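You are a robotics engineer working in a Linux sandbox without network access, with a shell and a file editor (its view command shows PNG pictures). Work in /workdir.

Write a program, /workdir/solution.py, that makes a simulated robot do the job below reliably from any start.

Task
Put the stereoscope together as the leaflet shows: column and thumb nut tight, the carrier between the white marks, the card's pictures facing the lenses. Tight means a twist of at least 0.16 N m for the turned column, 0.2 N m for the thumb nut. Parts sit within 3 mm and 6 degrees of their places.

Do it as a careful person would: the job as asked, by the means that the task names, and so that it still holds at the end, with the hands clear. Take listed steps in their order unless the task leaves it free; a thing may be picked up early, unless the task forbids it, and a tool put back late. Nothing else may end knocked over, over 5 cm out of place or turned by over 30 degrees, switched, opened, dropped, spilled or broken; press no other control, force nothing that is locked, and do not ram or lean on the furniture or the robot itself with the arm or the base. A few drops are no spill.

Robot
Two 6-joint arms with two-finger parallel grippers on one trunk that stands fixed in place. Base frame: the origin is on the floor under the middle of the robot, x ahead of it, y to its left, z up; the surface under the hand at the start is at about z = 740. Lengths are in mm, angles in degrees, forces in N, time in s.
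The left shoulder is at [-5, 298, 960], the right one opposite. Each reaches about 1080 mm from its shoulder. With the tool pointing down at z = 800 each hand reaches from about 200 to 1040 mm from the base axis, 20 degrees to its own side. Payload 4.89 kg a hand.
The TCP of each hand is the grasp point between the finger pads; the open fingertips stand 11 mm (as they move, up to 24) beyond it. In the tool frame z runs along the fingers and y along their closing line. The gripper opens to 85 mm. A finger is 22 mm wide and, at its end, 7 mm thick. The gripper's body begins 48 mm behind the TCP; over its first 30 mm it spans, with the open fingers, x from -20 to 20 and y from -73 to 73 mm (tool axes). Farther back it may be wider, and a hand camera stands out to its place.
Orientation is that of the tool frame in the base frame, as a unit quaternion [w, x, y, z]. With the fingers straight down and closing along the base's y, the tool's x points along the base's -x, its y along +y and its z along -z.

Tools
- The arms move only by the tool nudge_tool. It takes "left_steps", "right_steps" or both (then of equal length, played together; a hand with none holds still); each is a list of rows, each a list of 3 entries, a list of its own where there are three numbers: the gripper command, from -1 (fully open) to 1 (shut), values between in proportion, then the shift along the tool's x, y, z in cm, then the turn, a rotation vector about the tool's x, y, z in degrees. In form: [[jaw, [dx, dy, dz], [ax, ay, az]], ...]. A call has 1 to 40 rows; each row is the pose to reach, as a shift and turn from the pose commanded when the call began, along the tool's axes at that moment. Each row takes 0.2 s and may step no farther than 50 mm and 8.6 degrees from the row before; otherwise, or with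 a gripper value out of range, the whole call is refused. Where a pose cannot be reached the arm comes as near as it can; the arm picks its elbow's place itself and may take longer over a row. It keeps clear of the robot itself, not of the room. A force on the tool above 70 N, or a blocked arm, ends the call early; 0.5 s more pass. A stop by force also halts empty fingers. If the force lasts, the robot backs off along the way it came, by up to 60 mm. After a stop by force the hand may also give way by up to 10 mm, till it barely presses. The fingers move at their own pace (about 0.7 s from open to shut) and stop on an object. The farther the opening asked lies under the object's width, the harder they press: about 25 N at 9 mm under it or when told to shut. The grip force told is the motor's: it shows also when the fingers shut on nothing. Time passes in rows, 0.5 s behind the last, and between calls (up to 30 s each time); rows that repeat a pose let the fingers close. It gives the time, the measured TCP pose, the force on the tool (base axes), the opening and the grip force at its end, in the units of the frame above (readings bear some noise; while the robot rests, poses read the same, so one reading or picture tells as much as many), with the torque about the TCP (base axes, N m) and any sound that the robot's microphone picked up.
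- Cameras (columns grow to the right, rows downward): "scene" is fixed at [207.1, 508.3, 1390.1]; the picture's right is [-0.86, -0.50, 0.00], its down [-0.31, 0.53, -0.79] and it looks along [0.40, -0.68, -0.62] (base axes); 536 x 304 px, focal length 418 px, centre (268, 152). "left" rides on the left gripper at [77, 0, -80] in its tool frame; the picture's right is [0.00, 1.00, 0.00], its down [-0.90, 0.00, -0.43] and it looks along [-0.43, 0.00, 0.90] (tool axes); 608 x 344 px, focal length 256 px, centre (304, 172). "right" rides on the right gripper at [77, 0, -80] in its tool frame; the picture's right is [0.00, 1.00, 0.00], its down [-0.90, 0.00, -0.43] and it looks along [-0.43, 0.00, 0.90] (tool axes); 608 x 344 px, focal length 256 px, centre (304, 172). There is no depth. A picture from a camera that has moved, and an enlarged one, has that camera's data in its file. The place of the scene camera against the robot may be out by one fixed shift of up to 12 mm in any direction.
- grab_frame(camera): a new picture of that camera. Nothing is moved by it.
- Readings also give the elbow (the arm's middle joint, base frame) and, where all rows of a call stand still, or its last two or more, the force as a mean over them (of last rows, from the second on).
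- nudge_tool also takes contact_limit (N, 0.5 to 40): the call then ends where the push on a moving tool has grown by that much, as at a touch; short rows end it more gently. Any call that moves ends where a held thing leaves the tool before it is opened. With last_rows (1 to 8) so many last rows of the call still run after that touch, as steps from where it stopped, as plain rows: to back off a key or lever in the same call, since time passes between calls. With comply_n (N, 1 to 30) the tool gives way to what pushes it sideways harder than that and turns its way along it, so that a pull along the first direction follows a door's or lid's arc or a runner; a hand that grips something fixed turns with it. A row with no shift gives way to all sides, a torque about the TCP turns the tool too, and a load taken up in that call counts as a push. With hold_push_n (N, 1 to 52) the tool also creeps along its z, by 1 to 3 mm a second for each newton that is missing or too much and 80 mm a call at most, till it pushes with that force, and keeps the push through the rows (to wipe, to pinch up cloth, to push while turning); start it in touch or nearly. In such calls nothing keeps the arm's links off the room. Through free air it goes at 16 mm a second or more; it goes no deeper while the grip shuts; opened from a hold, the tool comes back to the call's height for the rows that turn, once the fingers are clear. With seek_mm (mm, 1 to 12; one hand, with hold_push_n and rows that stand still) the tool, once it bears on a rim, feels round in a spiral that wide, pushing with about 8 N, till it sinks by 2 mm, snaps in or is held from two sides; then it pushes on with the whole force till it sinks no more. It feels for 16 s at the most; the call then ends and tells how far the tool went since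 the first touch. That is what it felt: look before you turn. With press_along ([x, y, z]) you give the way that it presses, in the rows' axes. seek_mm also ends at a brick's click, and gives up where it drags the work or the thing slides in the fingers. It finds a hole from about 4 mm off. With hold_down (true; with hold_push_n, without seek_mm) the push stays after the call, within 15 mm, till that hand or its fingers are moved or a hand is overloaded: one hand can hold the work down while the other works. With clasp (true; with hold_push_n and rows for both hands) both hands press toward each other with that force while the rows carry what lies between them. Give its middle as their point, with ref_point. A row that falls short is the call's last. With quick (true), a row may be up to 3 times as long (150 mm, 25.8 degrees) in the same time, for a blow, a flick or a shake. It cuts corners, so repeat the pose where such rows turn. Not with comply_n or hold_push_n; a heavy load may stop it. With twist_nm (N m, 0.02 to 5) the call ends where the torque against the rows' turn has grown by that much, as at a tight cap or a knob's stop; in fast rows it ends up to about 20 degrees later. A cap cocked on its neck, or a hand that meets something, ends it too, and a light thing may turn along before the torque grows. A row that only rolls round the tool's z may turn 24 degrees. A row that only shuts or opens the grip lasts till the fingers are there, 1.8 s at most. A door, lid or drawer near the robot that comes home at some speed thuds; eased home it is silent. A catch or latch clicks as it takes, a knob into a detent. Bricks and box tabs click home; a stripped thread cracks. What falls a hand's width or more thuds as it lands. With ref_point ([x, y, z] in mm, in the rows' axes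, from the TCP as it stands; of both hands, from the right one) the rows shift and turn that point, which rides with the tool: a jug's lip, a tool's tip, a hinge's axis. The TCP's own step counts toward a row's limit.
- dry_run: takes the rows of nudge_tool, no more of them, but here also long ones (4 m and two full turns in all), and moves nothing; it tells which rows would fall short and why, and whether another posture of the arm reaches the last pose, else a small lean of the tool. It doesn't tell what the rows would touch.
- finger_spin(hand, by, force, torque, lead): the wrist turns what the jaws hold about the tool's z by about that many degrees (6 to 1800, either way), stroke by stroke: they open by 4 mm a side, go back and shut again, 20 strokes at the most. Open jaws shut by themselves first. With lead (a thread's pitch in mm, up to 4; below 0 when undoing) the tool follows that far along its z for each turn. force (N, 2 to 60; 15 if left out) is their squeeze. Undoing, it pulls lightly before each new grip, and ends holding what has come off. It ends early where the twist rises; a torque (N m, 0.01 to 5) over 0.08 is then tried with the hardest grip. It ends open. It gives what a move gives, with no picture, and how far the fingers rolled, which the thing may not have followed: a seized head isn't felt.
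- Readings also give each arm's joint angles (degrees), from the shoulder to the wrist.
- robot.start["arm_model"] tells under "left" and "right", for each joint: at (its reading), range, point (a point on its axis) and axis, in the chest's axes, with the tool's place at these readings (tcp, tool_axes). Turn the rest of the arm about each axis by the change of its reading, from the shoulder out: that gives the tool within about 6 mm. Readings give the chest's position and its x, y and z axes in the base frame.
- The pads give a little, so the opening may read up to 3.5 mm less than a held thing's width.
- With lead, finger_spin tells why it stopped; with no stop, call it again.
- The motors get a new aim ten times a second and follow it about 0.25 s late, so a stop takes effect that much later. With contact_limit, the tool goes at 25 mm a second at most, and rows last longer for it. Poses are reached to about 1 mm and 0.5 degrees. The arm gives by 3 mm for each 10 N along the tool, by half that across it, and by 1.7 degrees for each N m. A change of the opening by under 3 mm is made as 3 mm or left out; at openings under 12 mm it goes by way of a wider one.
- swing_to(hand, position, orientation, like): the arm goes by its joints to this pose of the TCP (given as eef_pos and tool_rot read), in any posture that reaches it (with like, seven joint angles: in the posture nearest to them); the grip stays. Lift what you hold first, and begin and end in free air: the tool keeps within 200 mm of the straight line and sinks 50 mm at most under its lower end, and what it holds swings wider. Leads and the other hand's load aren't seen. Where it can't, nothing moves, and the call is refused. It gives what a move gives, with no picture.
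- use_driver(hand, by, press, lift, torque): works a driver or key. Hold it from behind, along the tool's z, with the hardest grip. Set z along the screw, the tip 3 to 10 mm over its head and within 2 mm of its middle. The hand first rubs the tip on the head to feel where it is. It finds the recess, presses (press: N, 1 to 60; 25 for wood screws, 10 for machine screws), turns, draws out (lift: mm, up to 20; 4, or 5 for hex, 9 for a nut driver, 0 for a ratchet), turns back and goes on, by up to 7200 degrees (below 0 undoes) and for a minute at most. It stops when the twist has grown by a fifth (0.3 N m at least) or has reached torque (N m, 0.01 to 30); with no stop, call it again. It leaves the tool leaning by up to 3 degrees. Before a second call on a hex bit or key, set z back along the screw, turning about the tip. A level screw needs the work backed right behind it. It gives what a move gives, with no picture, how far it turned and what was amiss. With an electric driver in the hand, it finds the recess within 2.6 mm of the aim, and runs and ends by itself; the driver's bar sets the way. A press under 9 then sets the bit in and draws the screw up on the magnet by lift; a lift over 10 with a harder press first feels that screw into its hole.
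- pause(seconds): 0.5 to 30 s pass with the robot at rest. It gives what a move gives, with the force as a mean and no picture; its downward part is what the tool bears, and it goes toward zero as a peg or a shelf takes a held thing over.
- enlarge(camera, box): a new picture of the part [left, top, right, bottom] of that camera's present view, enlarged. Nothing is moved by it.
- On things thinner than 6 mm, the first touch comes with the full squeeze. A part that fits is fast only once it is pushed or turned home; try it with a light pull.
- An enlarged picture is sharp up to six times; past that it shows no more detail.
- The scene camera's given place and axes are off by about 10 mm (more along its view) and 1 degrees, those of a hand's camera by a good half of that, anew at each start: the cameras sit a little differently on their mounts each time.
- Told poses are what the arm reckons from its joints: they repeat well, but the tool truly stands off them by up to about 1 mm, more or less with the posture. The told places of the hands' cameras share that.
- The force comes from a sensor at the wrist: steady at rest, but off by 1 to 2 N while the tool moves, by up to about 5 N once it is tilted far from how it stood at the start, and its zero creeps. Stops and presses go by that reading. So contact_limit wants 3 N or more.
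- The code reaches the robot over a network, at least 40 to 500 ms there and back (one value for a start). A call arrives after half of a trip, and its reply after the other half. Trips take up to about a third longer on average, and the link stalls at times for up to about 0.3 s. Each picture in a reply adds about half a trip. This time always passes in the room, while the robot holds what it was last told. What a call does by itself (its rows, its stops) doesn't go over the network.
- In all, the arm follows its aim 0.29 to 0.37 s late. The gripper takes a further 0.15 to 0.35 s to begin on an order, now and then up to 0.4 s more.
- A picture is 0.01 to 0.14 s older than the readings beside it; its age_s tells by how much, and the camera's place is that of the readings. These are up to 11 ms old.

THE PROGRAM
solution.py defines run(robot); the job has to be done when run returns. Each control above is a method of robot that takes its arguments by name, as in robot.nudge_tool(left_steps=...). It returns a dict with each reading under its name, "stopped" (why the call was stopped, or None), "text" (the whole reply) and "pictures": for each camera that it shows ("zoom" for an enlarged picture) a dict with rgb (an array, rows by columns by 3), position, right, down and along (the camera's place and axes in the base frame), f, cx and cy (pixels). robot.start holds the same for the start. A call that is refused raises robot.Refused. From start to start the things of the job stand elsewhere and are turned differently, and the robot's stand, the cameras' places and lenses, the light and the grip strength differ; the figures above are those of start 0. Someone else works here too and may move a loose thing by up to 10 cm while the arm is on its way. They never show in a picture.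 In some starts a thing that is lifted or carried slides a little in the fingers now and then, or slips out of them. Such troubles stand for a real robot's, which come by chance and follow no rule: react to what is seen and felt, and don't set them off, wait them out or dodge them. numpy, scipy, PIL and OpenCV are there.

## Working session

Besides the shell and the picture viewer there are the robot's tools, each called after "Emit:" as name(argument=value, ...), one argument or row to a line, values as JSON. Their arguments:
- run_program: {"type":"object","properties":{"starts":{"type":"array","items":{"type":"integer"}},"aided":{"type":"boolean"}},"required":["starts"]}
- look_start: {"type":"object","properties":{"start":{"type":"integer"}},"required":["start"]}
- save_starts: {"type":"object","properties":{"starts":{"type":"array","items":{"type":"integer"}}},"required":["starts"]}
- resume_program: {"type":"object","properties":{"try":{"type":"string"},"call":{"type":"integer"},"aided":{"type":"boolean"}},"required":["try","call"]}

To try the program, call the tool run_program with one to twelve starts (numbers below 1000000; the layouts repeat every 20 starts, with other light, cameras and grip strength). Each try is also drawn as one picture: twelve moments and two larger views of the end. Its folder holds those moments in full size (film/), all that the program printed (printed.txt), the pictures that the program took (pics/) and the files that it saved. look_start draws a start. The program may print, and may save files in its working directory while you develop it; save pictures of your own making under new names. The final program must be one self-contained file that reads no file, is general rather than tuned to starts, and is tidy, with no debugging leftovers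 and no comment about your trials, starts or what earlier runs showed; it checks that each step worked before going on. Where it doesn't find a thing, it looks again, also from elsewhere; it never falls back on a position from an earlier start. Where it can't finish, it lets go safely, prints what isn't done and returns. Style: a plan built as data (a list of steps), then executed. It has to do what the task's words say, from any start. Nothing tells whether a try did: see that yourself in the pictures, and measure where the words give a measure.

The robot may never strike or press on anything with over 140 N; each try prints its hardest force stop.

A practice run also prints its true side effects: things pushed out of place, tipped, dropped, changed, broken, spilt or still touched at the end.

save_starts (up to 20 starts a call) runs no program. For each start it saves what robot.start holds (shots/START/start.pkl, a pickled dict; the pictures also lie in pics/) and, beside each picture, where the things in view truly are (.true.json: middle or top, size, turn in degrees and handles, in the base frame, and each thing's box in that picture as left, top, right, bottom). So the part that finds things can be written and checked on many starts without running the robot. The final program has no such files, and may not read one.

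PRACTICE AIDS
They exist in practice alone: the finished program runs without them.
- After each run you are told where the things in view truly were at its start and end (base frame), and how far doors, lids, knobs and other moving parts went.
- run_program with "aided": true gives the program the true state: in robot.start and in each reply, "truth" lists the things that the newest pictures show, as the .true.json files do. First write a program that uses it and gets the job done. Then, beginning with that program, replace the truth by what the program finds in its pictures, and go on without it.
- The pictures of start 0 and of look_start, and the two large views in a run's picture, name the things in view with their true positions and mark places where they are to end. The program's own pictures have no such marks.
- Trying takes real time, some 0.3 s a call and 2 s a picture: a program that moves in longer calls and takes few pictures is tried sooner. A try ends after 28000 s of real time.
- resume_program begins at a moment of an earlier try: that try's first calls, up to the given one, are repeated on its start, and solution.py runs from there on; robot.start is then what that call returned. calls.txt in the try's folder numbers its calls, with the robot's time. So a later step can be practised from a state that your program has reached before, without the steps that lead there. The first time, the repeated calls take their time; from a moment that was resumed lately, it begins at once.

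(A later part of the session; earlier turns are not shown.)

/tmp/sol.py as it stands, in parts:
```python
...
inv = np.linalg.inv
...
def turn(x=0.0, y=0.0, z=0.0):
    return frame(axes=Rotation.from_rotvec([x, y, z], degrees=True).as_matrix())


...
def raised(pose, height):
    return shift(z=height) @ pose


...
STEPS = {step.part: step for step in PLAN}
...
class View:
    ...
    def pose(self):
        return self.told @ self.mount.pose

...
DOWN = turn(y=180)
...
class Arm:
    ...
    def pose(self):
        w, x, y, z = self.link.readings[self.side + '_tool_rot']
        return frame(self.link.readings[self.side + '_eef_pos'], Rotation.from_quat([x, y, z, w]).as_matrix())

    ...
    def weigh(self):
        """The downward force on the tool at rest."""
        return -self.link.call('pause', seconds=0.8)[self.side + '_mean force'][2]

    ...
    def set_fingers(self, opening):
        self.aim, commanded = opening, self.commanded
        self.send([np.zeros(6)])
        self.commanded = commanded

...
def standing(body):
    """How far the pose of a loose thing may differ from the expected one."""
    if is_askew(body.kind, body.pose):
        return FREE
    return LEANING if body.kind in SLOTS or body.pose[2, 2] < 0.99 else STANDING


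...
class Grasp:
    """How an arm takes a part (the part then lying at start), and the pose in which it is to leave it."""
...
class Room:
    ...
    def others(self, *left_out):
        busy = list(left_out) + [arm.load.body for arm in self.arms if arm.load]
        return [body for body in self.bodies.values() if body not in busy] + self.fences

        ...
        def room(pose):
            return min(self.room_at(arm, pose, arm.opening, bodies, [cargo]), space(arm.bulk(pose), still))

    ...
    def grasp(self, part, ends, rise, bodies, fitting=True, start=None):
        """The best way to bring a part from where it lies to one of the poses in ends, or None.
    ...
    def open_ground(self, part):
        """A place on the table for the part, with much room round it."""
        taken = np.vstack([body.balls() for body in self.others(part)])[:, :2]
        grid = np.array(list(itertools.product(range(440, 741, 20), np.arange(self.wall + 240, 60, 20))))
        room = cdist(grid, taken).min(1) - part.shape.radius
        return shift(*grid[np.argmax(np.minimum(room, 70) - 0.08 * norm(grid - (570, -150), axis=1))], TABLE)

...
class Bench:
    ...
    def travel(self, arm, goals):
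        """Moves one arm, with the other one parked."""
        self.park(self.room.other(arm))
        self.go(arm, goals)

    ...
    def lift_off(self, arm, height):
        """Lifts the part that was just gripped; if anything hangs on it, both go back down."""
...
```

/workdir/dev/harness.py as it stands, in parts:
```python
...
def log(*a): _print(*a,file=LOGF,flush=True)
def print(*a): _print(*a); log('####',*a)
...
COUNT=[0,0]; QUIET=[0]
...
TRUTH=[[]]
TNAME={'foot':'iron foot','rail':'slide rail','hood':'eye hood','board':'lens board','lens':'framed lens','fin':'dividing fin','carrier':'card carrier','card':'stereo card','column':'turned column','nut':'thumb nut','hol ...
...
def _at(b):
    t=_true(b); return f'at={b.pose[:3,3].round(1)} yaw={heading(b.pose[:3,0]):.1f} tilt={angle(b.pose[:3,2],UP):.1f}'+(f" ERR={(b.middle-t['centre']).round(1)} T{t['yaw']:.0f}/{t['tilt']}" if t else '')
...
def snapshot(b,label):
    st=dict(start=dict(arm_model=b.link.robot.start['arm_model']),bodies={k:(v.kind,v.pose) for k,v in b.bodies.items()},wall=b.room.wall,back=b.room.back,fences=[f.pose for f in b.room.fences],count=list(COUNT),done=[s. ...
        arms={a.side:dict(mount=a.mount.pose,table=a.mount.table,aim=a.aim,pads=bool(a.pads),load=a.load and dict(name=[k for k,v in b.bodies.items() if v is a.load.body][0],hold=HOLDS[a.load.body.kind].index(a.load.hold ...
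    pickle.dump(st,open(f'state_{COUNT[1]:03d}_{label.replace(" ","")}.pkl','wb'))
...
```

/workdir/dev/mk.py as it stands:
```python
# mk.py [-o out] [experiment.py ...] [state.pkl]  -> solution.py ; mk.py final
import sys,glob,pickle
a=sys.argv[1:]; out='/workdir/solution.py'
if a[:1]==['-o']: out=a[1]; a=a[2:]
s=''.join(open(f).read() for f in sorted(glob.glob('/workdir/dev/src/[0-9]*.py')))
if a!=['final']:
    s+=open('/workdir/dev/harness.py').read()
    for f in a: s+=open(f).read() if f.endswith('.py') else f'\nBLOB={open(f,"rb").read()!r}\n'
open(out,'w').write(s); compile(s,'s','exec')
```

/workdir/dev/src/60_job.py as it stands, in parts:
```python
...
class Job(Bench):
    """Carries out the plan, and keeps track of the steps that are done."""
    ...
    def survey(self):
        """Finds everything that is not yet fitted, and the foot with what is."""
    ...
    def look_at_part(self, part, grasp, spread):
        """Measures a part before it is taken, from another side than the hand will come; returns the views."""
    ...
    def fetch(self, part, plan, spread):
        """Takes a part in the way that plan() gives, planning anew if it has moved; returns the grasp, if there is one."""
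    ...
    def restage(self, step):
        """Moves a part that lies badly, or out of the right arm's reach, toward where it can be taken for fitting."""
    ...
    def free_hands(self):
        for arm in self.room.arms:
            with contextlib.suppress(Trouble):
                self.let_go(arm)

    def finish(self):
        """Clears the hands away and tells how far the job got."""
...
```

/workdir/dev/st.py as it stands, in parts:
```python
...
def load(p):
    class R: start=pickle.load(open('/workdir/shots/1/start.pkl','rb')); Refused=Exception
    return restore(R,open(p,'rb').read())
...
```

```bash
cd /workdir; sed -n '/#### nut: the right/,/call178/p' /tmp/fake1/log.txt | grep -v "examine .* n=8" | tail -n +12 | cut -c1-200; grep "drag\|stages\|take\|=====" /tmp/fake4/log.txt | cut -c1-200
```

```text
  survey: wall -575.0 mount [-1.59  1.64  1.11  0.04 -0.    0.16] cpu=9.8
===== nut t 249.8 call 127
  stages: 1 [(90, 0)] 
    call128 t=256.2 r  {'quick': True} pos=[606.9, -325.3, 844.9] F=[0, 0, 0] T=0 o=0.0  
  examine#22 nut n=1 e=0.73 c=0.89 d=[-0.7 -0.6 -0.3 -0.   0.   0. ] at=[ 649.3 -300.4  738.9] yaw=-15.1 tilt=0.0 ERR=[-0.7 -0.4 -1.1] T10/180
    call130 t=261.5 r  {'quick': True} pos=[708.3, -316.8, 814.8] F=[0, 0, 0] T=0 o=0.0  
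    call131 t=263.7 r  {} pos=[708.2, -316.8, 814.6] F=[0, 0, 0] T=0 o=40.0  
  confirm#23 nut n=2 0.76 last=0.75 d=[ 0.6  0.6 -0.9 -0.   0.   0.4] at=[ 650. -300.  738.] yaw=-14.6 tilt=0.0 ERR=[ 0. -0. -2.] T10/180
    call133 t=268.2 r  {'contact_limit': 5} pos=[661.2, -303.4, 765.6] F=[0, 0, 0] T=0 o=40.0  
  confirm#24 nut n=3 0.75 last=0.70 d=[-0.   0.  -0.  -0.   0.   0.7] at=[ 650. -300.  738.] yaw=-14.0 tilt=0.0 ERR=[ 0. -0. -2.] T10/180
    call135 t=270.0 r pause {'seconds': 0.8} pos=[661.2, -303.4, 765.6] F=[0, 0, 0] T=0 o=40.0  
  weigh: 0 
    call136 t=272.2 r  {} pos=[661.2, -303.4, 765.6] F=[0, 0, 0] T=0 o=25.6  
  take: right (0, 0, 8) reach 3 lean 45 cost 2.85 opening 25.6 share 0.67 TRUE-in-tool=[-4.9  0.5 21.4] est=[-4.9  0.  21.4] T10/180 est-15/0 
    call138 t=274.7 r  {} pos=[661.0, -303.6, 795.6] F=[0, 0, 0] T=0 o=25.6  
    call139 t=276.0 r pause {'seconds': 0.8} pos=[661.0, -303.6, 795.6] F=[0, 0, 0] T=0 o=25.6  
  weigh: 0 
    call140 t=283.6 r  {'quick': False} pos=[639.8, -23.5, 810.4] F=[0, 0, 0] T=0 o=25.6  
  grip#25 nut share=0.68/0.67 change=[-0. -0. -0.  0. -0.  0.] seen-grip=[ 0.  -0.  -1.6  0.   0.2  0. ] TRUE-in-tool=[-4.9 -0.2 21.1] est=[-4.9  0.  21.4] T-245/180 est90/0
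    call142 t=285.7 r  {'quick': False} pos=[639.8, -23.4, 795.4] F=[0, 0, 0] T=0 o=25.6  
    call143 t=287.9 r  {'contact_limit': 8} pos=[639.9, -23.4, 775.5] F=[0, 0, 0] T=0 o=25.6  
    call144 t=291.5 r  {'contact_limit': 3.5} pos=[639.9, -23.4, 765.6] F=[0, 0, 0] T=0 o=25.6 the force on the tool changed by as much as was asked 
  lower: 0.0 [-0.1  0.1  0.   0.1  0.  -0. ] 
    call145 t=293.7 r  {} pos=[640.1, -23.1, 765.5] F=[0, 0, 0] T=0 o=40.0  
    call146 t=295.9 r  {} pos=[640.9, 26.5, 814.7] F=[0, 0, 0] T=0 o=40.0  
===== nut t 295.9 call 146
    call147 t=299.1 r  {'quick': True} pos=[566.2, -184.3, 934.6] F=[0, 0, 0] T=0 o=40.0  
    call149 t=302.4 r  {'quick': True} pos=[584.6, -179.0, 934.4] F=[0, 0, 0] T=0 o=40.0  
  confirm#26 column n=2 0.80 last=0.81 d=[-0.  -0.   0.   0.   0.   0.2] at=[ 572. -172.  766.] yaw=172.5 tilt=0.0 ERR=[0. 0. 0.] T-221/0
    call151 t=305.5 r  {'quick': True} pos=[647.5, -46.8, 857.2] F=[0, 0, 0] T=0 o=40.0  
  examine#27 nut n=1 e=0.75 c=0.90 d=[-0.6 -0.3 -0.3  0.  -0.   0.1] at=[640.3 -35.6 739.7] yaw=90.1 tilt=0.0 ERR=[ 0.3 -0.6 -0.3] T-245/180
    call153 t=309.2 r  {'quick': True} pos=[640.4, -35.9, 837.1] F=[0, 0, 0] T=0 o=40.0  
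    call154 t=310.4 r  {} pos=[640.3, -36.1, 836.8] F=[0, 0, 0] T=0 o=40.0  
  confirm#28 nut n=2 0.75 last=0.73 d=[-0.4  0.5 -1.3  0.   0.   0.2] at=[640.  -35.1 738.5] yaw=0.3 tilt=0.0 ERR=[-0.  -0.1 -1.5] T-245/180
    call156 t=314.9 r  {'contact_limit': 5} pos=[639.9, -35.5, 766.7] F=[0, 0, 0] T=0 o=40.0  
    call157 t=316.7 r  {} pos=[640.0, -36.0, 767.0] F=[0, 0, 0] T=0 o=40.0  
    call158 t=318.5 r  {} pos=[639.8, -35.3, 767.3] F=[0, 0, 0] T=0 o=40.0  
  confirm#29 nut n=3 0.75 last=0.74 d=[-0.   0.1 -0.3  0.   0.   0.7] at=[639.9 -35.  738.1] yaw=1.0 tilt=0.0 ERR=[-0.1 -0.  -1.9] T-245/180
    call160 t=320.3 r pause {'seconds': 0.8} pos=[639.8, -35.3, 767.3] F=[0, 0, 0] T=0 o=40.0  
  weigh: 0 
    call161 t=322.5 r  {} pos=[639.8, -35.3, 767.3] F=[0, 0, 0] T=0 o=25.5  
  take: right (0, 0, 9) reach 5.5 lean 0 cost 0.49 opening 25.5 share 0.69 TRUE-in-tool=[-0.2  0.3 20.3] est=[-0.1  0.  20.3] T-245/180 est0/0 
  rolls: (-160, 160) 
    call163 t=325.0 r  {} pos=[639.7, -35.4, 797.4] F=[0, 0, 0] T=0 o=25.5  
    call164 t=326.3 r pause {'seconds': 0.8} pos=[639.7, -35.4, 797.4] F=[0, 0, 0] T=0 o=25.5  
  weigh: 0 
    call165 t=333.3 r  {'quick': False} pos=[491.9, -126.1, 944.3] F=[0, 0, 0] T=0 o=25.5  
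    call166 t=335.1 r  {'quick': False} pos=[479.6, -133.7, 944.3] F=[0, 0, 0] T=0 o=25.5  
  grip#30 nut share=0.73/0.69 change=[ 0.  0.  0. -0.  0.  0.] seen-grip=[-0.2  0.  -1.9 -0.   0.1  0. ] TRUE-in-tool=[ 0.4  0.2 20.3] est=[-0.1  0.  20.3] T-73/180 est172/0
    call168 t=337.6 r  {'quick': False, 'contact_limit': 6} pos=[572.1, -172.0, 929.3] F=[0, 0, 0] T=0 o=25.5  
  confirm#31 foot n=3 0.93 last=0.91 d=[-0.3  0.1  0.1  0.   0.  -0. ] at=[ 572.  -172.   740.2] yaw=-18.5 tilt=0.0 ERR=[-0.   0.   0.2] T-26/0
    call170 t=340.1 r  {'contact_limit': 8} pos=[572.1, -172.0, 916.3] F=[0, 0, 0] T=0 o=25.5  
    call171 t=345.1 r  {'contact_limit': 3.5} pos=[572.1, -172.0, 894.3] F=[0, 0, 0] T=0 o=25.5  
  lower: -5.0 [ 0.  0. -5.  0.  0. -0.] 
    call172 t=351.1 r  {'hold_push_n': 6, 'twist_nm': 0.14} pos=[572.1, -171.9, 767.3] F=[0, 0, 0] T=0 o=25.5  
    call173 t=356.1 r  {} pos=[572.0, -171.8, 770.1] F=[0, 0, 0] T=0 o=35.5  
#### nut: nudge_tool was refused: step [  -0.25    0.2  -129.16    0.01    0.11    0.  ]
    call174 t=358.3 r  {} pos=[572.2, -171.4, 769.9] F=[0, 0, 0] T=0 o=47.5  
    call175 t=360.5 r  {} pos=[573.1, -171.2, 839.7] F=[0, 0, 0] T=0 o=47.5  
    call176 t=362.7 r  {} pos=[573.1, -171.2, 839.7] F=[0, 0, 0] T=0 o=30.9  
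    call177 t=366.5 r  {'quick': True} pos=[460.2, -151.4, 1082.1] F=[0, 0, 0] T=0 o=30.9  
    call178 t=368.1 r  {'quick': True} pos=[450.5, -149.9, 1100.0] F=[0, 0, 0] T=0 o=30.9  
===== column t 39.3 call 23
  take: right (0, 0, 75) reach 18 lean 0 cost 0.00 opening 29.0 share 0.82 TRUE-in-tool=[ 0.   0.2 21.8] est=[ 0.1  0.  21.7] T-58/0 est17/0 
===== rail t 131.7 call 61
  take: right (12, 0, 8) reach 5.5 lean 0 cost 0.49 opening 31.0 share 0.89 TRUE-in-tool=[ 1.7  0.1 15. ] est=[ 1.7  0.  14.6] T-93/0 est-93/0 
===== nut t 179.2 call 87
  take: right (0, 0, 9) reach 5.5 lean 0 cost 0.18 opening 25.5 share 0.71 TRUE-in-tool=[-0.1 -0.4 20.2] est=[-0.1  0.  20.1] T-115/0 est-14/0 
===== hood t 275.5 call 130
  take: right (0, 0, 60) reach 14 lean 0 cost 0.26 opening 46.0 share 0.85 TRUE-in-tool=[ 0.4 -0.2 36.6] est=[-0.1  0.  36.6] T-58/0 est-58/0 
===== board t 319.8 call 155
  take: right (0, 0, 69) reach 5 lean 0 cost 0.22 opening 13.0 share 0.77 TRUE-in-tool=[-0.1  0.3 51.3] est=[-0.1  0.  50.9] T-231/0 est129/0 
===== lens 1 t 367.9 call 181
  take: right (0, 0, 60) reach 11 lean 0 cost 0.37 opening 5.0 share 0.83 TRUE-in-tool=[-0.4 -0.4 40.9] est=[-0.5  0.  40.4] T-4/0 est-4/0 
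===== lens 1 t 429.2 call 216
  take: right (0, 0, 60) reach 4 lean 12 cost 1.19 opening 5.0 share 0.85 TRUE-in-tool=[ 5.9  0.4 47.8] est=[ 5.9  0.  47.4] T-4/0 est-4/0 
===== lens 2 t 487.5 call 244
  stages: 4 [(90, 90), (-135, 90), (0, 90), (45, 90)] 
  take: right (0, 0, 33) reach 1.5 lean 90 cost 1.54 opening 33.0 share 0.76 TRUE-in-tool=[ 8.7  0.3 22.4] est=[ 8.8  0.  22. ] T-260/90 est-148/90 
===== lens 2 t 528.4 call 265
  stages: 6 [(90, 0), (120, 0), (150, 0), (180, 0), (-150, 0), (-120, 0)] 
  take: right (0, 0, 33) reach 1.5 lean 60 cost 3.32 opening 33.0 share 0.75 TRUE-in-tool=[ 8.8  0.5 21.6] est=[ 8.8  0.  21.4] T-225/90 est-75/90 
===== lens 2 t 569.1 call 286
  take: right (0, 0, 60) reach 11 lean 0 cost 0.40 opening 5.0 share 0.90 TRUE-in-tool=[-0.7  0.1 40.2] est=[-0.6  0.  40. ] T-180/0 est-180/0 
===== fin t 626.6 call 314
  take: right (0, 0, 46) reach 12 lean 0 cost 0.03 opening 5.0 share 0.69 TRUE-in-tool=[ 0.2  0.  28.9] est=[ 0.3  0.  28.7] T8/0 est8/0 
===== fin t 683.6 call 349
  stages: 16 [(-90, 97), (-45, 97), (0, 97), (45, 97), (90, 97), (135, 97), (180, 97), (-135, 97), (90, 90), (135, 90), (180, 90), (-135, 90), (-90, 90), (-45, 90), (0, 90), (45, 90)] cpu=5.5
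  drag: right at [ 704. -134.  775.] z [-0.43 -0.25 -0.87] way [33.33 49.89  0.  ] 
===== fin t 730.4 call 374
  stages: 7 [(-45, 97), (135, 97), (180, 97), (90, 90), (-135, 90), (0, 90), (45, 90)] cpu=2.8
  take: right (0, 0, 24) reach 4.5 lean 90 cost 1.62 opening 37.0 share 0.71 TRUE-in-tool=[-12.   -0.5  18.2] est=[-12.2   0.   18.3] T20/97 est20/97 
===== fin t 772.5 call 394
  stages: 6 [(90, 0), (120, 0), (150, 0), (180, 0), (-150, 0), (-120, 0)] 
  take: right (0, 0, 24) reach 4.5 lean 38 cost 3.52 opening 37.0 share 0.90 TRUE-in-tool=[-9.3  0.1 13.5] est=[-9.4  0.  13.4] T-270/97 est90/97 
===== fin t 812.6 call 415
  take: right (0, 0, 46) reach 4 lean 0 cost 0.32 opening 5.0 share 0.65 TRUE-in-tool=[ 0.2 -0.4 36.6] est=[ 0.1  0.  36.5] T-30/0 est-30/0 
===== carrier t 867.5 call 445
  take: right (0, 0, 19) reach 4.5 lean 0 cost 0.35 opening 21.0 share 0.87 TRUE-in-tool=[-0.4 -0.3  9.6] est=[-0.4  0.   9.3] T0/0 est180/0 
===== carrier t 927.9 call 481
  stages: 6 [(90, 108), (135, 108), (180, 108), (-135, 108), (-90, 108), (45, 108)] cpu=2.8
  drag: right at [ 599. -240.  790.] z [ 0.  0. -1.] way [-83.15 -55.56   0.  ] 
===== carrier t 975.3 call 506
  stages: 2 [(90, 108), (135, 108)] 
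  take: right (0, -86.75, 44) reach 4 lean 90 cost 1.83 opening 13.5 share 0.73 TRUE-in-tool=[10.1 87.  20.7] est=[10.1 86.8 20.4] T80/108 est-100/108 
===== carrier t 1018.6 call 527
  stages: 6 [(90, 0), (120, 0), (150, 0), (180, 0), (-150, 0), (-120, 0)] 
  take: right (0, 86.75, 44) reach 4 lean 50 cost 4.11 opening 13.5 share 0.88 TRUE-in-tool=[  6.1 -86.3  30.2] est=[  6.1 -86.8  29.7] T0/108 est180/108 
===== carrier t 1060.5 call 548
  take: right (0, 0, 19) reach 4.5 lean 0 cost 0.55 opening 21.0 share 0.85 TRUE-in-tool=[0.  0.  9.5] est=[0.  0.  9.2] T-120/0 est60/0 
===== card t 1108.0 call 573
  take: right (0, 30, 78) reach 10 lean 0 cost 0.77 opening 1.9 share 0.57 TRUE-in-tool=[-29.8   0.4  47.9] est=[-29.5   0.   47.5] T-4/0 est-4/0 
===== inspect t 1158.7 call 599
```

```bash
cd /workdir; cat > dev/e10.py <<'EOF'

def truthof(kind): return [(t['centre'],t['yaw'],t['tilt']) for t in TRUTH[0] if t['name']==TNAME[kind]]
def upright(b,name):
    step=STEPS[name]
    for i in range(6):
        try:
            if not b.surveyed: b.free_hands(); b.survey()
            part=b.bodies[name]; log('=====',name,'call',COUNT[1],_at(part)); snapshot(b,name)
            if part.pose[2,2]>.99 and i:
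                b.look_at_part(part,Grasp(b.right,None,0,DOWN,part.pose,None,0),standing(part))
                if part.pose[2,2]>.99: print(name,'is upright',_at(part)); return
            b.restage(step)
        except Trouble as t: print(name,t); b.surveyed=False
    print(name,'FAILED',truthof(name.split()[0]))
def dropit(b,name,height,tilt):
    step=STEPS[name]; part=b.bodies[name]; arm=b.right
    ground=b.room.open_ground(part)
    g=b.fetch(part,lambda:b.room.grasp(part,[ground@turn(z=a) for a in (0,60,120)],30,b.room.others(part)),standing(part))
    b.lift_off(arm,30)
    at=raised(g.end,height)@tilt@inv(arm.load.grip); b.travel(arm,[at]); arm.set_fingers(arm.load.hold.approach); arm.load=None; arm.weigh(); b.surveyed=False
    print('dropped',name,'over',g.end[:2,3],truthof(part.kind))
def run(robot):
    b=Job(robot); b.survey(); b.bearing=0
    for name,h,tilt in (('fin',120,turn(x=15)),('board',120,turn(y=12)),('lens 1',120,turn(y=6)),('nut',140,turn(y=50)),('carrier',120,turn(y=45))):
        try: dropit(b,name,h,tilt)
        except Trouble as t: print('drop',name,t); b.surveyed=False
        if name=='lens 1':
            b.survey(); name=min(('lens 1','lens 2'),key=lambda n:b.bodies[n].pose[2,2])
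        upright(b,name)
        if not b.surveyed: b.free_hands(); b.survey()
    b.finish()
EOF
python3 dev/mk.py dev/e10.py
```

```text
(no output)
```

Emit:
run_program(
  starts=[1],
  aided=true,
)

```text
start 1: the program crashed; ended at 1423 s after 544 calls; force stops 0; side effects: none; picture: runs/030_start1/film.png
truly, at the start (base frame, mm): iron foot middle [572.0, -172.0, 759.0], turned -26.0 degrees; slide rail middle [912.0, -205.0, 751.0], turned -90.0 degrees; eye hood middle [574.0, 179.0, 771.0], turned 109.0 degrees; lens board middle [798.0, -88.0, 777.0], turned -51.0 degrees; framed lens middle [737.0, -399.0, 779.0], turned -11.0 degrees; framed lens middle [719.0, -487.0, 779.0], turned -11.0 degrees; dividing fin middle [748.0, -218.0, 770.0], turned 87.0 degrees; card carrier middle [827.0, 80.0, 769.0], turned -27.0 degrees; stereo card middle [797.0, -457.0, 790.0], turned -11.0 degrees; turned column middle [632.0, -306.0, 799.0], turned -74.0 degrees; thumb nut middle [534.0, -302.0, 747.0], turned -98.0 degrees; new wheel middle [655.0, 325.0, 764.0], turned -90.0 degrees; peg board middle [730.0, 325.0, 752.0], turned -90.0 degrees; corroded wheel middle [805.0, 325.0, 764.0], turned -90.0 degrees
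truly, at the end (base frame, mm): iron foot middle [572.0, -172.0, 759.0], turned -26.0 degrees; slide rail middle [912.0, -205.0, 751.0], turned -90.0 degrees; eye hood middle [574.0, 179.0, 771.0], turned 109.0 degrees; lens board middle [639.0, 43.0, 777.0], turned -3.0 degrees; framed lens middle [741.0, -158.0, 773.0], turned 150.0 degrees; framed lens middle [720.0, -487.0, 779.0], turned -11.0 degrees; dividing fin middle [500.0, -18.0, 770.0], turned -120.0 degrees; card carrier middle [650.0, 44.0, 753.0], turned 171.0 degrees; stereo card middle [797.0, -457.0, 790.0], turned -11.0 degrees; turned column middle [632.0, -306.0, 799.0], turned -74.0 degrees; thumb nut middle [460.0, -278.0, 747.0], turned -103.0 degrees; new wheel middle [655.0, 325.0, 764.0], turned -90.0 degrees; peg board middle [730.0, 325.0, 752.0], turned -90.0 degrees; corroded wheel middle [805.0, 325.0, 764.0], turned -90.0 degrees; knurled nut middle [710.0, 502.0, 831.0], turned -90.0 degrees
dropped fin over [500. -18.] [([505.0, 47.0, 747.0], 2.0, 97)]
fin is upright at=[499.6 -17.3 739.6] yaw=60.7 tilt=0.1 ERR=[-0.5  0.7 -0.4] T-120/0
dropped board over [640.  42.] [([653.0, -21.0, 749.0], 135.0, 93)]
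board is upright at=[640.8  42.3 739. ] yaw=0.0 tilt=0.1 ERR=[-0.1  0.3 -1. ] T0/0
dropped lens 1 over [ 740. -158.] [([727.0, -130.0, 743.0], -90.0, 90), ([720.0, -487.0, 779.0], -11.0, 0)]
lens 2 is upright at=[ 740.5 -158.   739.2] yaw=-29.4 tilt=0.5 ERR=[-0.4 -0.2 -0.8] T150/0
dropped nut over [ 460. -278.] [([402.0, -274.0, 747.0], -106.0, 180)]
nut is upright at=[ 459.8 -278.   739.9] yaw=-60.8 tilt=0.0 ERR=[-0.2  0.  -0.1] T-103/0
dropped carrier over [740. -38.] [([650.0, 44.0, 753.0], 171.0, 107)]
carrier not found: board
carrier not found: board
carrier not found: board
carrier not found: board
carrier not found: board
carrier not found: board
carrier FAILED [([650.0, 44.0, 753.0], 171.0, 107)]
Traceback (most recent call last):
  File "solution.py", line 2163, in run
    if not b.surveyed: b.free_hands(); b.survey()
                                       ~~~~~~~~^^
  File "solution.py", line 2082, in g
    t=time.process_time(); r=f(*a,**k); log(f'  {name}:',show(r,*a),f'cpu={time.process_time()-t:.1f}' if time.process_time()-t>2 else ''); return r
                             ~^^^^^^^^
  File "solution.py", line 1740, in survey
    raise Trouble('not found: ' + ', '.join(missing))
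<run_path>.Trouble: not found: board
```

```bash
cd /workdir; grep -v "    call" runs/030_start1/log.txt | sed -n '/dropped carrier/,$p' | head -60 | cut -c1-190; ls runs/030_start1/pics/*right.png | tail -14 | tr '\n' ' '
```

```text
#### dropped carrier over [740. -38.] [([650.0, 44.0, 753.0], 171.0, 107)]
  examine foot n=8 e=0.79 c=0.70 d=[ 0.   0.1 -0.1  0.   0.1 -0. ] at=[ 571.6 -171.4  738.7] yaw=-14.2 tilt=0.6 ERR=[-0.3  0.6 -1.3] T-26/0
  examine holder n=8 e=0.61 c=0.67 d=[ 0.1  0.1 -0.1 -0.  -0.1  0. ] at=[ 762.4 -450.   739.2] yaw=-11.3 tilt=0.7
  examine leaflet n=8 e=0.84 c=0.51 d=[-0.   0.   0.1 -0.   0.   0. ] at=[ 952.5 -242.2  744.1] yaw=-1.2 tilt=0.2
  examine rail n=8 e=0.82 c=0.58 d=[-0. -0.  0.  0.  0. -0.] at=[ 910.9 -194.9  739.2] yaw=-89.8 tilt=0.1 ERR=[-1.1  0.1 -0.9] T-90/0
  examine hood n=8 e=0.69 c=0.56 d=[-0.2  0.   0.1 -0.  -0.1 -0. ] at=[573.2 179.4 739. ] yaw=109.3 tilt=0.7 ERR=[-0.7  0.1 -1.3] T109/0
  examine nut n=8 e=0.75 c=0.47 d=[-0.7  0.3 -0.7  0.  -0.  -0. ] at=[ 459.7 -277.2  739.2] yaw=-60.8 tilt=0.0 ERR=[-0.3  0.8 -0.8] T-103/0
  examine column n=8 e=0.74 c=0.53 d=[ 0.  -0.  -0.2  0.  -0.  -0.5] at=[ 631.3 -306.3  738.2] yaw=-18.1 tilt=0.2 ERR=[-0.7 -0.1 -1.8] T-74/0
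  examine carrier n=8 e=0.05 c=0.04 d=[-0.9 -2.2  0.1  0.   0.  -0.8] at=[828.1  81.2 740.1] yaw=152.3 tilt=0.0 ERR=[178.1  37.2  16.1] T171/107
  examine carrier n=8 e=0.39 c=0.16 d=[-4.7 -4.8 -2.2  0.   0.  -2.8] at=[721.  290.4 737.8] yaw=-90.0 tilt=0.0 ERR=[ 71.  246.4  13.8] T171/107
  examine carrier n=8 e=0.40 c=0.30 d=[ 0.3  1.4  0.5 -0.   0.   0.6] at=[639.5  38.3 740.5] yaw=-9.1 tilt=0.0 ERR=[-10.5  -5.7  16.5] T171/107
  examine carrier n=8 e=0.27 c=0.09 d=[-0.9 -2.1  0.1 -0.   0.   0.8] at=[ 875.  -154.1  740.1] yaw=-0.6 tilt=0.0 ERR=[ 225.  -198.1   16.1] T171/107
  examine carrier n=8 e=0.65 c=0.43 d=[ 2.  -0.3  1.9  0.3 -3.   0.5] at=[677.2  39.5 759.2] yaw=-10.2 tilt=104.6 ERR=[-0.5 -0.3 -1.1] T171/107
  examine board n=8 e=0.22 c=0.33 d=[-0.1 -1.9 -0.7 -0.  -0.1 -0.9] at=[ 707.6 -399.9  739.3] yaw=-10.9 tilt=0.1 ERR=[  68.5 -442.9   -0.7] T-3/0
  examine board n=8 e=0.27 c=0.21 d=[-3.8  5.1 -0.5 -0.   0.1 -2.5] at=[784.8 290.1 739.5] yaw=-88.5 tilt=0.1 ERR=[145.8 247.1  -0.5] T-3/0
  examine board n=8 e=0.20 c=0.27 d=[-0.8  0.3 -0.5 -0.  -0.1 -2. ] at=[ 692.2 -475.6  739.5] yaw=-12.0 tilt=0.1 ERR=[  53.2 -518.5   -0.5] T-3/0
  examine board n=8 e=0.33 c=0.25 d=[ 2.  -2.   2.1 -0.  -6.9  0.8] at=[ 326.  -132.   749.1] yaw=-167.2 tilt=86.3 ERR=[-349.9 -175.   -25.5] T-3/0
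  examine board n=8 e=0.26 c=0.23 d=[ 1.1 -1.1  0.  -0.1 -1.1  0.1] at=[ 325.  -174.9  750.1] yaw=-2.2 tilt=92.2 ERR=[-351.  -218.   -28.3] T-3/0
  examine board n=8 e=0.31 c=0.24 d=[ 1.6  0.3  2.5  0.1 -4.3  0.6] at=[ 325.5 -113.3  749.4] yaw=-151.8 tilt=88.9 ERR=[-350.5 -156.2  -26.9] T-3/0
  examine fin n=8 e=0.75 c=0.59 d=[ 0.  -0.1  0.  -0.   0.  -0.2] at=[499.7 -18.  738.7] yaw=61.0 tilt=0.1 ERR=[-0.3  0.1 -1.3] T-120/0
  examine card n=8 e=0.83 c=0.73 facing=2.61 d=[ 0.2  0.  -0.1  0.1 -0.1 -0. ] at=[ 795.  -456.3  745.5] yaw=-11.4 tilt=1.3 ERR=[-1.   0.4 -0. ] T-11/0
  examine lens n=8 e=0.71 c=0.62 d=[ 0.1 -0.  -0.2  0.  -0.   0. ] at=[ 719.  -487.3  744.4] yaw=-9.0 tilt=0.2 ERR=[-1.1 -0.2 -1.6] T-11/0
  examine lens n=8 e=0.78 c=0.52 d=[ 0.2 -0.1 -0.1 -0.1 -0.1 -0. ] at=[ 740.9 -158.7  738.8] yaw=-30.7 tilt=0.8 ERR=[-0.4 -0.3 -1.2] T150/0
  examine board n=14 e=0.24 c=0.12 d=[-1.7  2.4  0.5  0.   0.1 -1. ] at=[577.7 147.4 740.5] yaw=-71.0 tilt=0.1 ERR=[-61.3 104.3   0.5] T-3/0
  examine board n=14 e=0.20 c=0.33 d=[-0.5 -1.5 -0.2  0.  -0.1 -1.8] at=[ 701.2 -432.4  739.8] yaw=-11.8 tilt=0.1 ERR=[  62.2 -475.4   -0.2] T-3/0
  examine board n=14 e=0.31 c=0.38 d=[ 3.1 -1.5 -0.5  0.  -0.  -0.3] at=[624.   44.4 739.5] yaw=-2.3 tilt=0.1 ERR=[-15.    1.3  -0.5] T-3/0
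  examine board n=14 e=0.31 c=0.16 d=[-1.6 -0.1  2.7  2.8  1.8 -0.4] at=[682.3 278.9 752.6] yaw=-84.2 tilt=95.0 ERR=[ 43.8 272.8 -27.7] T-3/0
  examine board n=14 e=0.25 c=0.14 d=[ 1.1  2.2  3.1  0.1 -1.5  0. ] at=[324.9 -97.2 749.9] yaw=-1.2 tilt=91.8 ERR=[-351.  -140.1  -28.2] T-3/0
  examine board n=14 e=0.25 c=0.17 d=[ 1.1  0.4  2.6  0.2 -4.3  0. ] at=[ 325.4 -119.4  749.9] yaw=179.8 tilt=89.0 ERR=[-350.5 -162.3  -26.4] T-3/0
#### carrier not found: board
  examine foot n=8 e=0.80 c=0.70 d=[ 0.  -0.2  0.1  0.   0.  -0.2] at=[ 571.6 -171.5  738.8] yaw=-14.4 tilt=0.6 ERR=[-0.3  0.4 -1.2] T-26/0
  examine holder n=8 e=0.61 c=0.68 d=[ 0.  -0.1  0.1 -0.  -0.1  0. ] at=[ 762.4 -450.1  739.2] yaw=-11.2 tilt=0.7
  examine leaflet n=8 e=0.84 c=0.54 d=[-0.2  0.1  0.3 -0.  -0.  -0. ] at=[ 952.3 -242.1  744.4] yaw=-1.3 tilt=0.2
  examine rail n=8 e=0.83 c=0.59 d=[-0.   0.1 -0.   0.   0.   0. ] at=[ 910.9 -194.9  739.1] yaw=-89.8 tilt=0.1 ERR=[-1.1  0.1 -0.9] T-90/0
  examine hood n=8 e=0.69 c=0.55 d=[ 0.3 -0.2 -0.3 -0.  -0.1 -0.1] at=[573.3 179.8 738.7] yaw=109.2 tilt=0.8 ERR=[-0.6  0.4 -1.6] T109/0
  examine nut n=8 e=0.75 c=0.47 d=[ 0.2 -0.3 -0.3  0.  -0.  -0.1] at=[ 459.5 -277.5  739. ] yaw=-60.9 tilt=0.0 ERR=[-0.5  0.5 -1. ] T-103/0
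  examine column n=8 e=0.75 c=0.55 d=[-0.  -0.1  0.2 -0.  -0.  -0.3] at=[ 631.3 -306.4  738.3] yaw=-18.4 tilt=0.2 ERR=[-0.7 -0.2 -1.7] T-74/0
  examine carrier n=8 e=0.65 c=0.41 d=[ 0.4 -0.1  0.1 -0.  -0.6  0.1] at=[677.3  39.6 758.8] yaw=-10.7 tilt=104.1 ERR=[-0.5 -0.2 -1.3] T171/107
  examine carrier n=8 e=0.37 c=0.18 d=[-4.7 -1.8 -2.3 -0.   0.  -2.7] at=[730.  290.6 737.7] yaw=-90.0 tilt=0.0 ERR=[ 80.  246.6  13.7] T171/107
  examine carrier n=8 e=0.41 c=0.30 d=[-2.6  1.3  0.6  0.   0.   0.6] at=[639.7  38.7 740.6] yaw=-9.1 tilt=0.0 ERR=[-10.3  -5.3  16.6] T171/107
  examine carrier n=8 e=0.29 c=0.12 d=[ 0.1 -0.8 -0.2 -0.   0.  -0.2] at=[ 876.1 -188.8  739.8] yaw=-1.6 tilt=0.0 ERR=[ 226.1 -232.8   15.8] T171/107
  examine carrier n=8 e=0.65 c=0.41 d=[ 3.  -0.8 -0.9  0.2 -3.1  0.5] at=[677.2  39.6 759.2] yaw=-10.5 tilt=104.5 ERR=[-0.5 -0.2 -1.1] T171/107
  examine carrier n=8 e=0.34 c=0.33 d=[-0.4  0.2 -1.9  1.4 -0.2 -0.8] at=[653.1  53.1 762.7] yaw=11.1 tilt=107.4 ERR=[-24.4   5.8   1. ] T171/107
  examine carrier n=8 e=0.36 c=0.13 d=[-2.7 -3.7  4.7  3.2  2.2  1.2] at=[710.  272.9 762.9] yaw=-90.3 tilt=109.8 ERR=[ 60.  256.2   0. ] T171/107
  examine board n=8 e=0.22 c=0.33 d=[ 0.  -1.5 -0.6 -0.  -0.1 -0.8] at=[ 707.8 -399.5  739.4] yaw=-10.8 tilt=0.1 ERR=[  68.7 -442.5   -0.6] T-3/0
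  examine board n=8 e=0.22 c=0.12 d=[-1.1  1.8 -0.5  0.   0.1 -1.3] at=[577.3 146.7 739.5] yaw=-71.3 tilt=0.1 ERR=[-61.7 103.6  -0.5] T-3/0
  examine board n=8 e=0.26 c=0.20 d=[-3.6  6.  -0.2 -0.1  0.1 -1.8] at=[785.7 290.  739.8] yaw=-87.8 tilt=0.1 ERR=[146.7 247.   -0.2] T-3/0
  examine board n=8 e=0.30 c=0.23 d=[ 1.5 -4.   0.2  0.  -1.8 -0. ] at=[ 324.8 -133.   749.6] yaw=0.8 tilt=91.5 ERR=[-351.2 -176.   -28.3] T-3/0
  examine board n=8 e=0.28 c=0.23 d=[ 1.7 -1.5 -0.1 -0.2 -3.6 -0. ] at=[ 325.2 -171.5  749.4] yaw=-178.9 tilt=89.6 ERR=[-350.8 -214.7  -27.3] T-3/0
  examine board n=8 e=0.34 c=0.15 d=[-2.1 -0.5  2.2  2.9  2.9 -0.4] at=[682.7 278.4 753.1] yaw=-84.8 tilt=96.1 ERR=[ 44.2 272.2 -27.8] T-3/0
  examine fin n=8 e=0.76 c=0.60 d=[-0.1  0.2 -0.3  0.   0.   0.2] at=[499.6 -18.  738.5] yaw=61.1 tilt=0.1 ERR=[-0.4  0.1 -1.5] T-120/0
  examine card n=8 e=0.84 c=0.73 facing=2.62 d=[-0.2 -0.1  0.1 -0.   0.2  0.1] at=[ 794.8 -456.4  745.5] yaw=-11.3 tilt=1.5 ERR=[-1.1  0.3  0. ] T-11/0
  examine lens n=8 e=0.69 c=0.64 d=[-0.3 -0.1 -0.  -0.3  0.4 -0.4] at=[ 718.6 -487.4  744.4] yaw=-9.4 tilt=0.5 ERR=[-1.2 -0.2 -1.6] T-11/0
  examine lens n=8 e=0.79 c=0.54 d=[-0.1 -0.  -0.1 -0.1  0.1  0.1] at=[ 740.8 -158.7  738.7] yaw=-30.6 tilt=0.8 ERR=[-0.4 -0.3 -1.3] T150/0
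  examine board n=14 e=0.24 c=0.12 d=[-1.7  2.3  0.2  0.   0.2 -1.1] at=[577.6 147.4 740.2] yaw=-71.1 tilt=0.2 ERR=[-61.3 104.2   0.2] T-3/0
  examine board n=14 e=0.20 c=0.33 d=[-0.5 -1.6 -0.2  0.  -0.1 -1.6] at=[ 701.3 -432.5  739.8] yaw=-11.6 tilt=0.1 ERR=[  62.2 -475.5   -0.2] T-3/0
  examine board n=14 e=0.18 c=0.31 d=[-0.7  1.  -0.2 -0.  -0.  -2.3] at=[ 881.4 -112.   739.8] yaw=-4.3 tilt=0.0 ERR=[ 242.4 -155.    -0.2] T-3/0
  examine board n=14 e=0.32 c=0.15 d=[-2.  -0.2  2.4  2.6  2.3 -0.2] at=[682.4 278.6 753. ] yaw=-86.0 tilt=95.5 ERR=[ 43.8 272.4 -27.5] T-3/0
  examine board n=14 e=0.24 c=0.21 d=[ 1.5  1.7  2.7 -0.1 -4.2 -0.2] at=[ 325.4 -216.7  749.5] yaw=166.2 tilt=89.0 ERR=[-350.6 -259.7  -26.9] T-3/0
  examine board n=14 e=0.26 c=0.14 d=[ 2.1 -3.4  2.5 -0.1 -6.5  0.8] at=[325.6 -91.6 748.9] yaw=-165.9 tilt=86.8 ERR=[-350.4 -134.6  -26. ] T-3/0
runs/030_start1/pics/570_right.png runs/030_start1/pics/572_right.png runs/030_start1/pics/574_right.png runs/030_start1/pics/576_right.png runs/030_start1/pics/578_right.png runs/030_start1/pics/580_right.png runs/030_start1/pics/582_right.png runs/030_start1/pics/584_right.png runs/030_start1/pics/587_right.png runs/030_start1/pics/590_right.png runs/030_start1/pics/592_right.png runs/030_start1/pics/595_right.png runs/030_start1/pics/598_right.png runs/030_start1/pics/600_right.png 
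```

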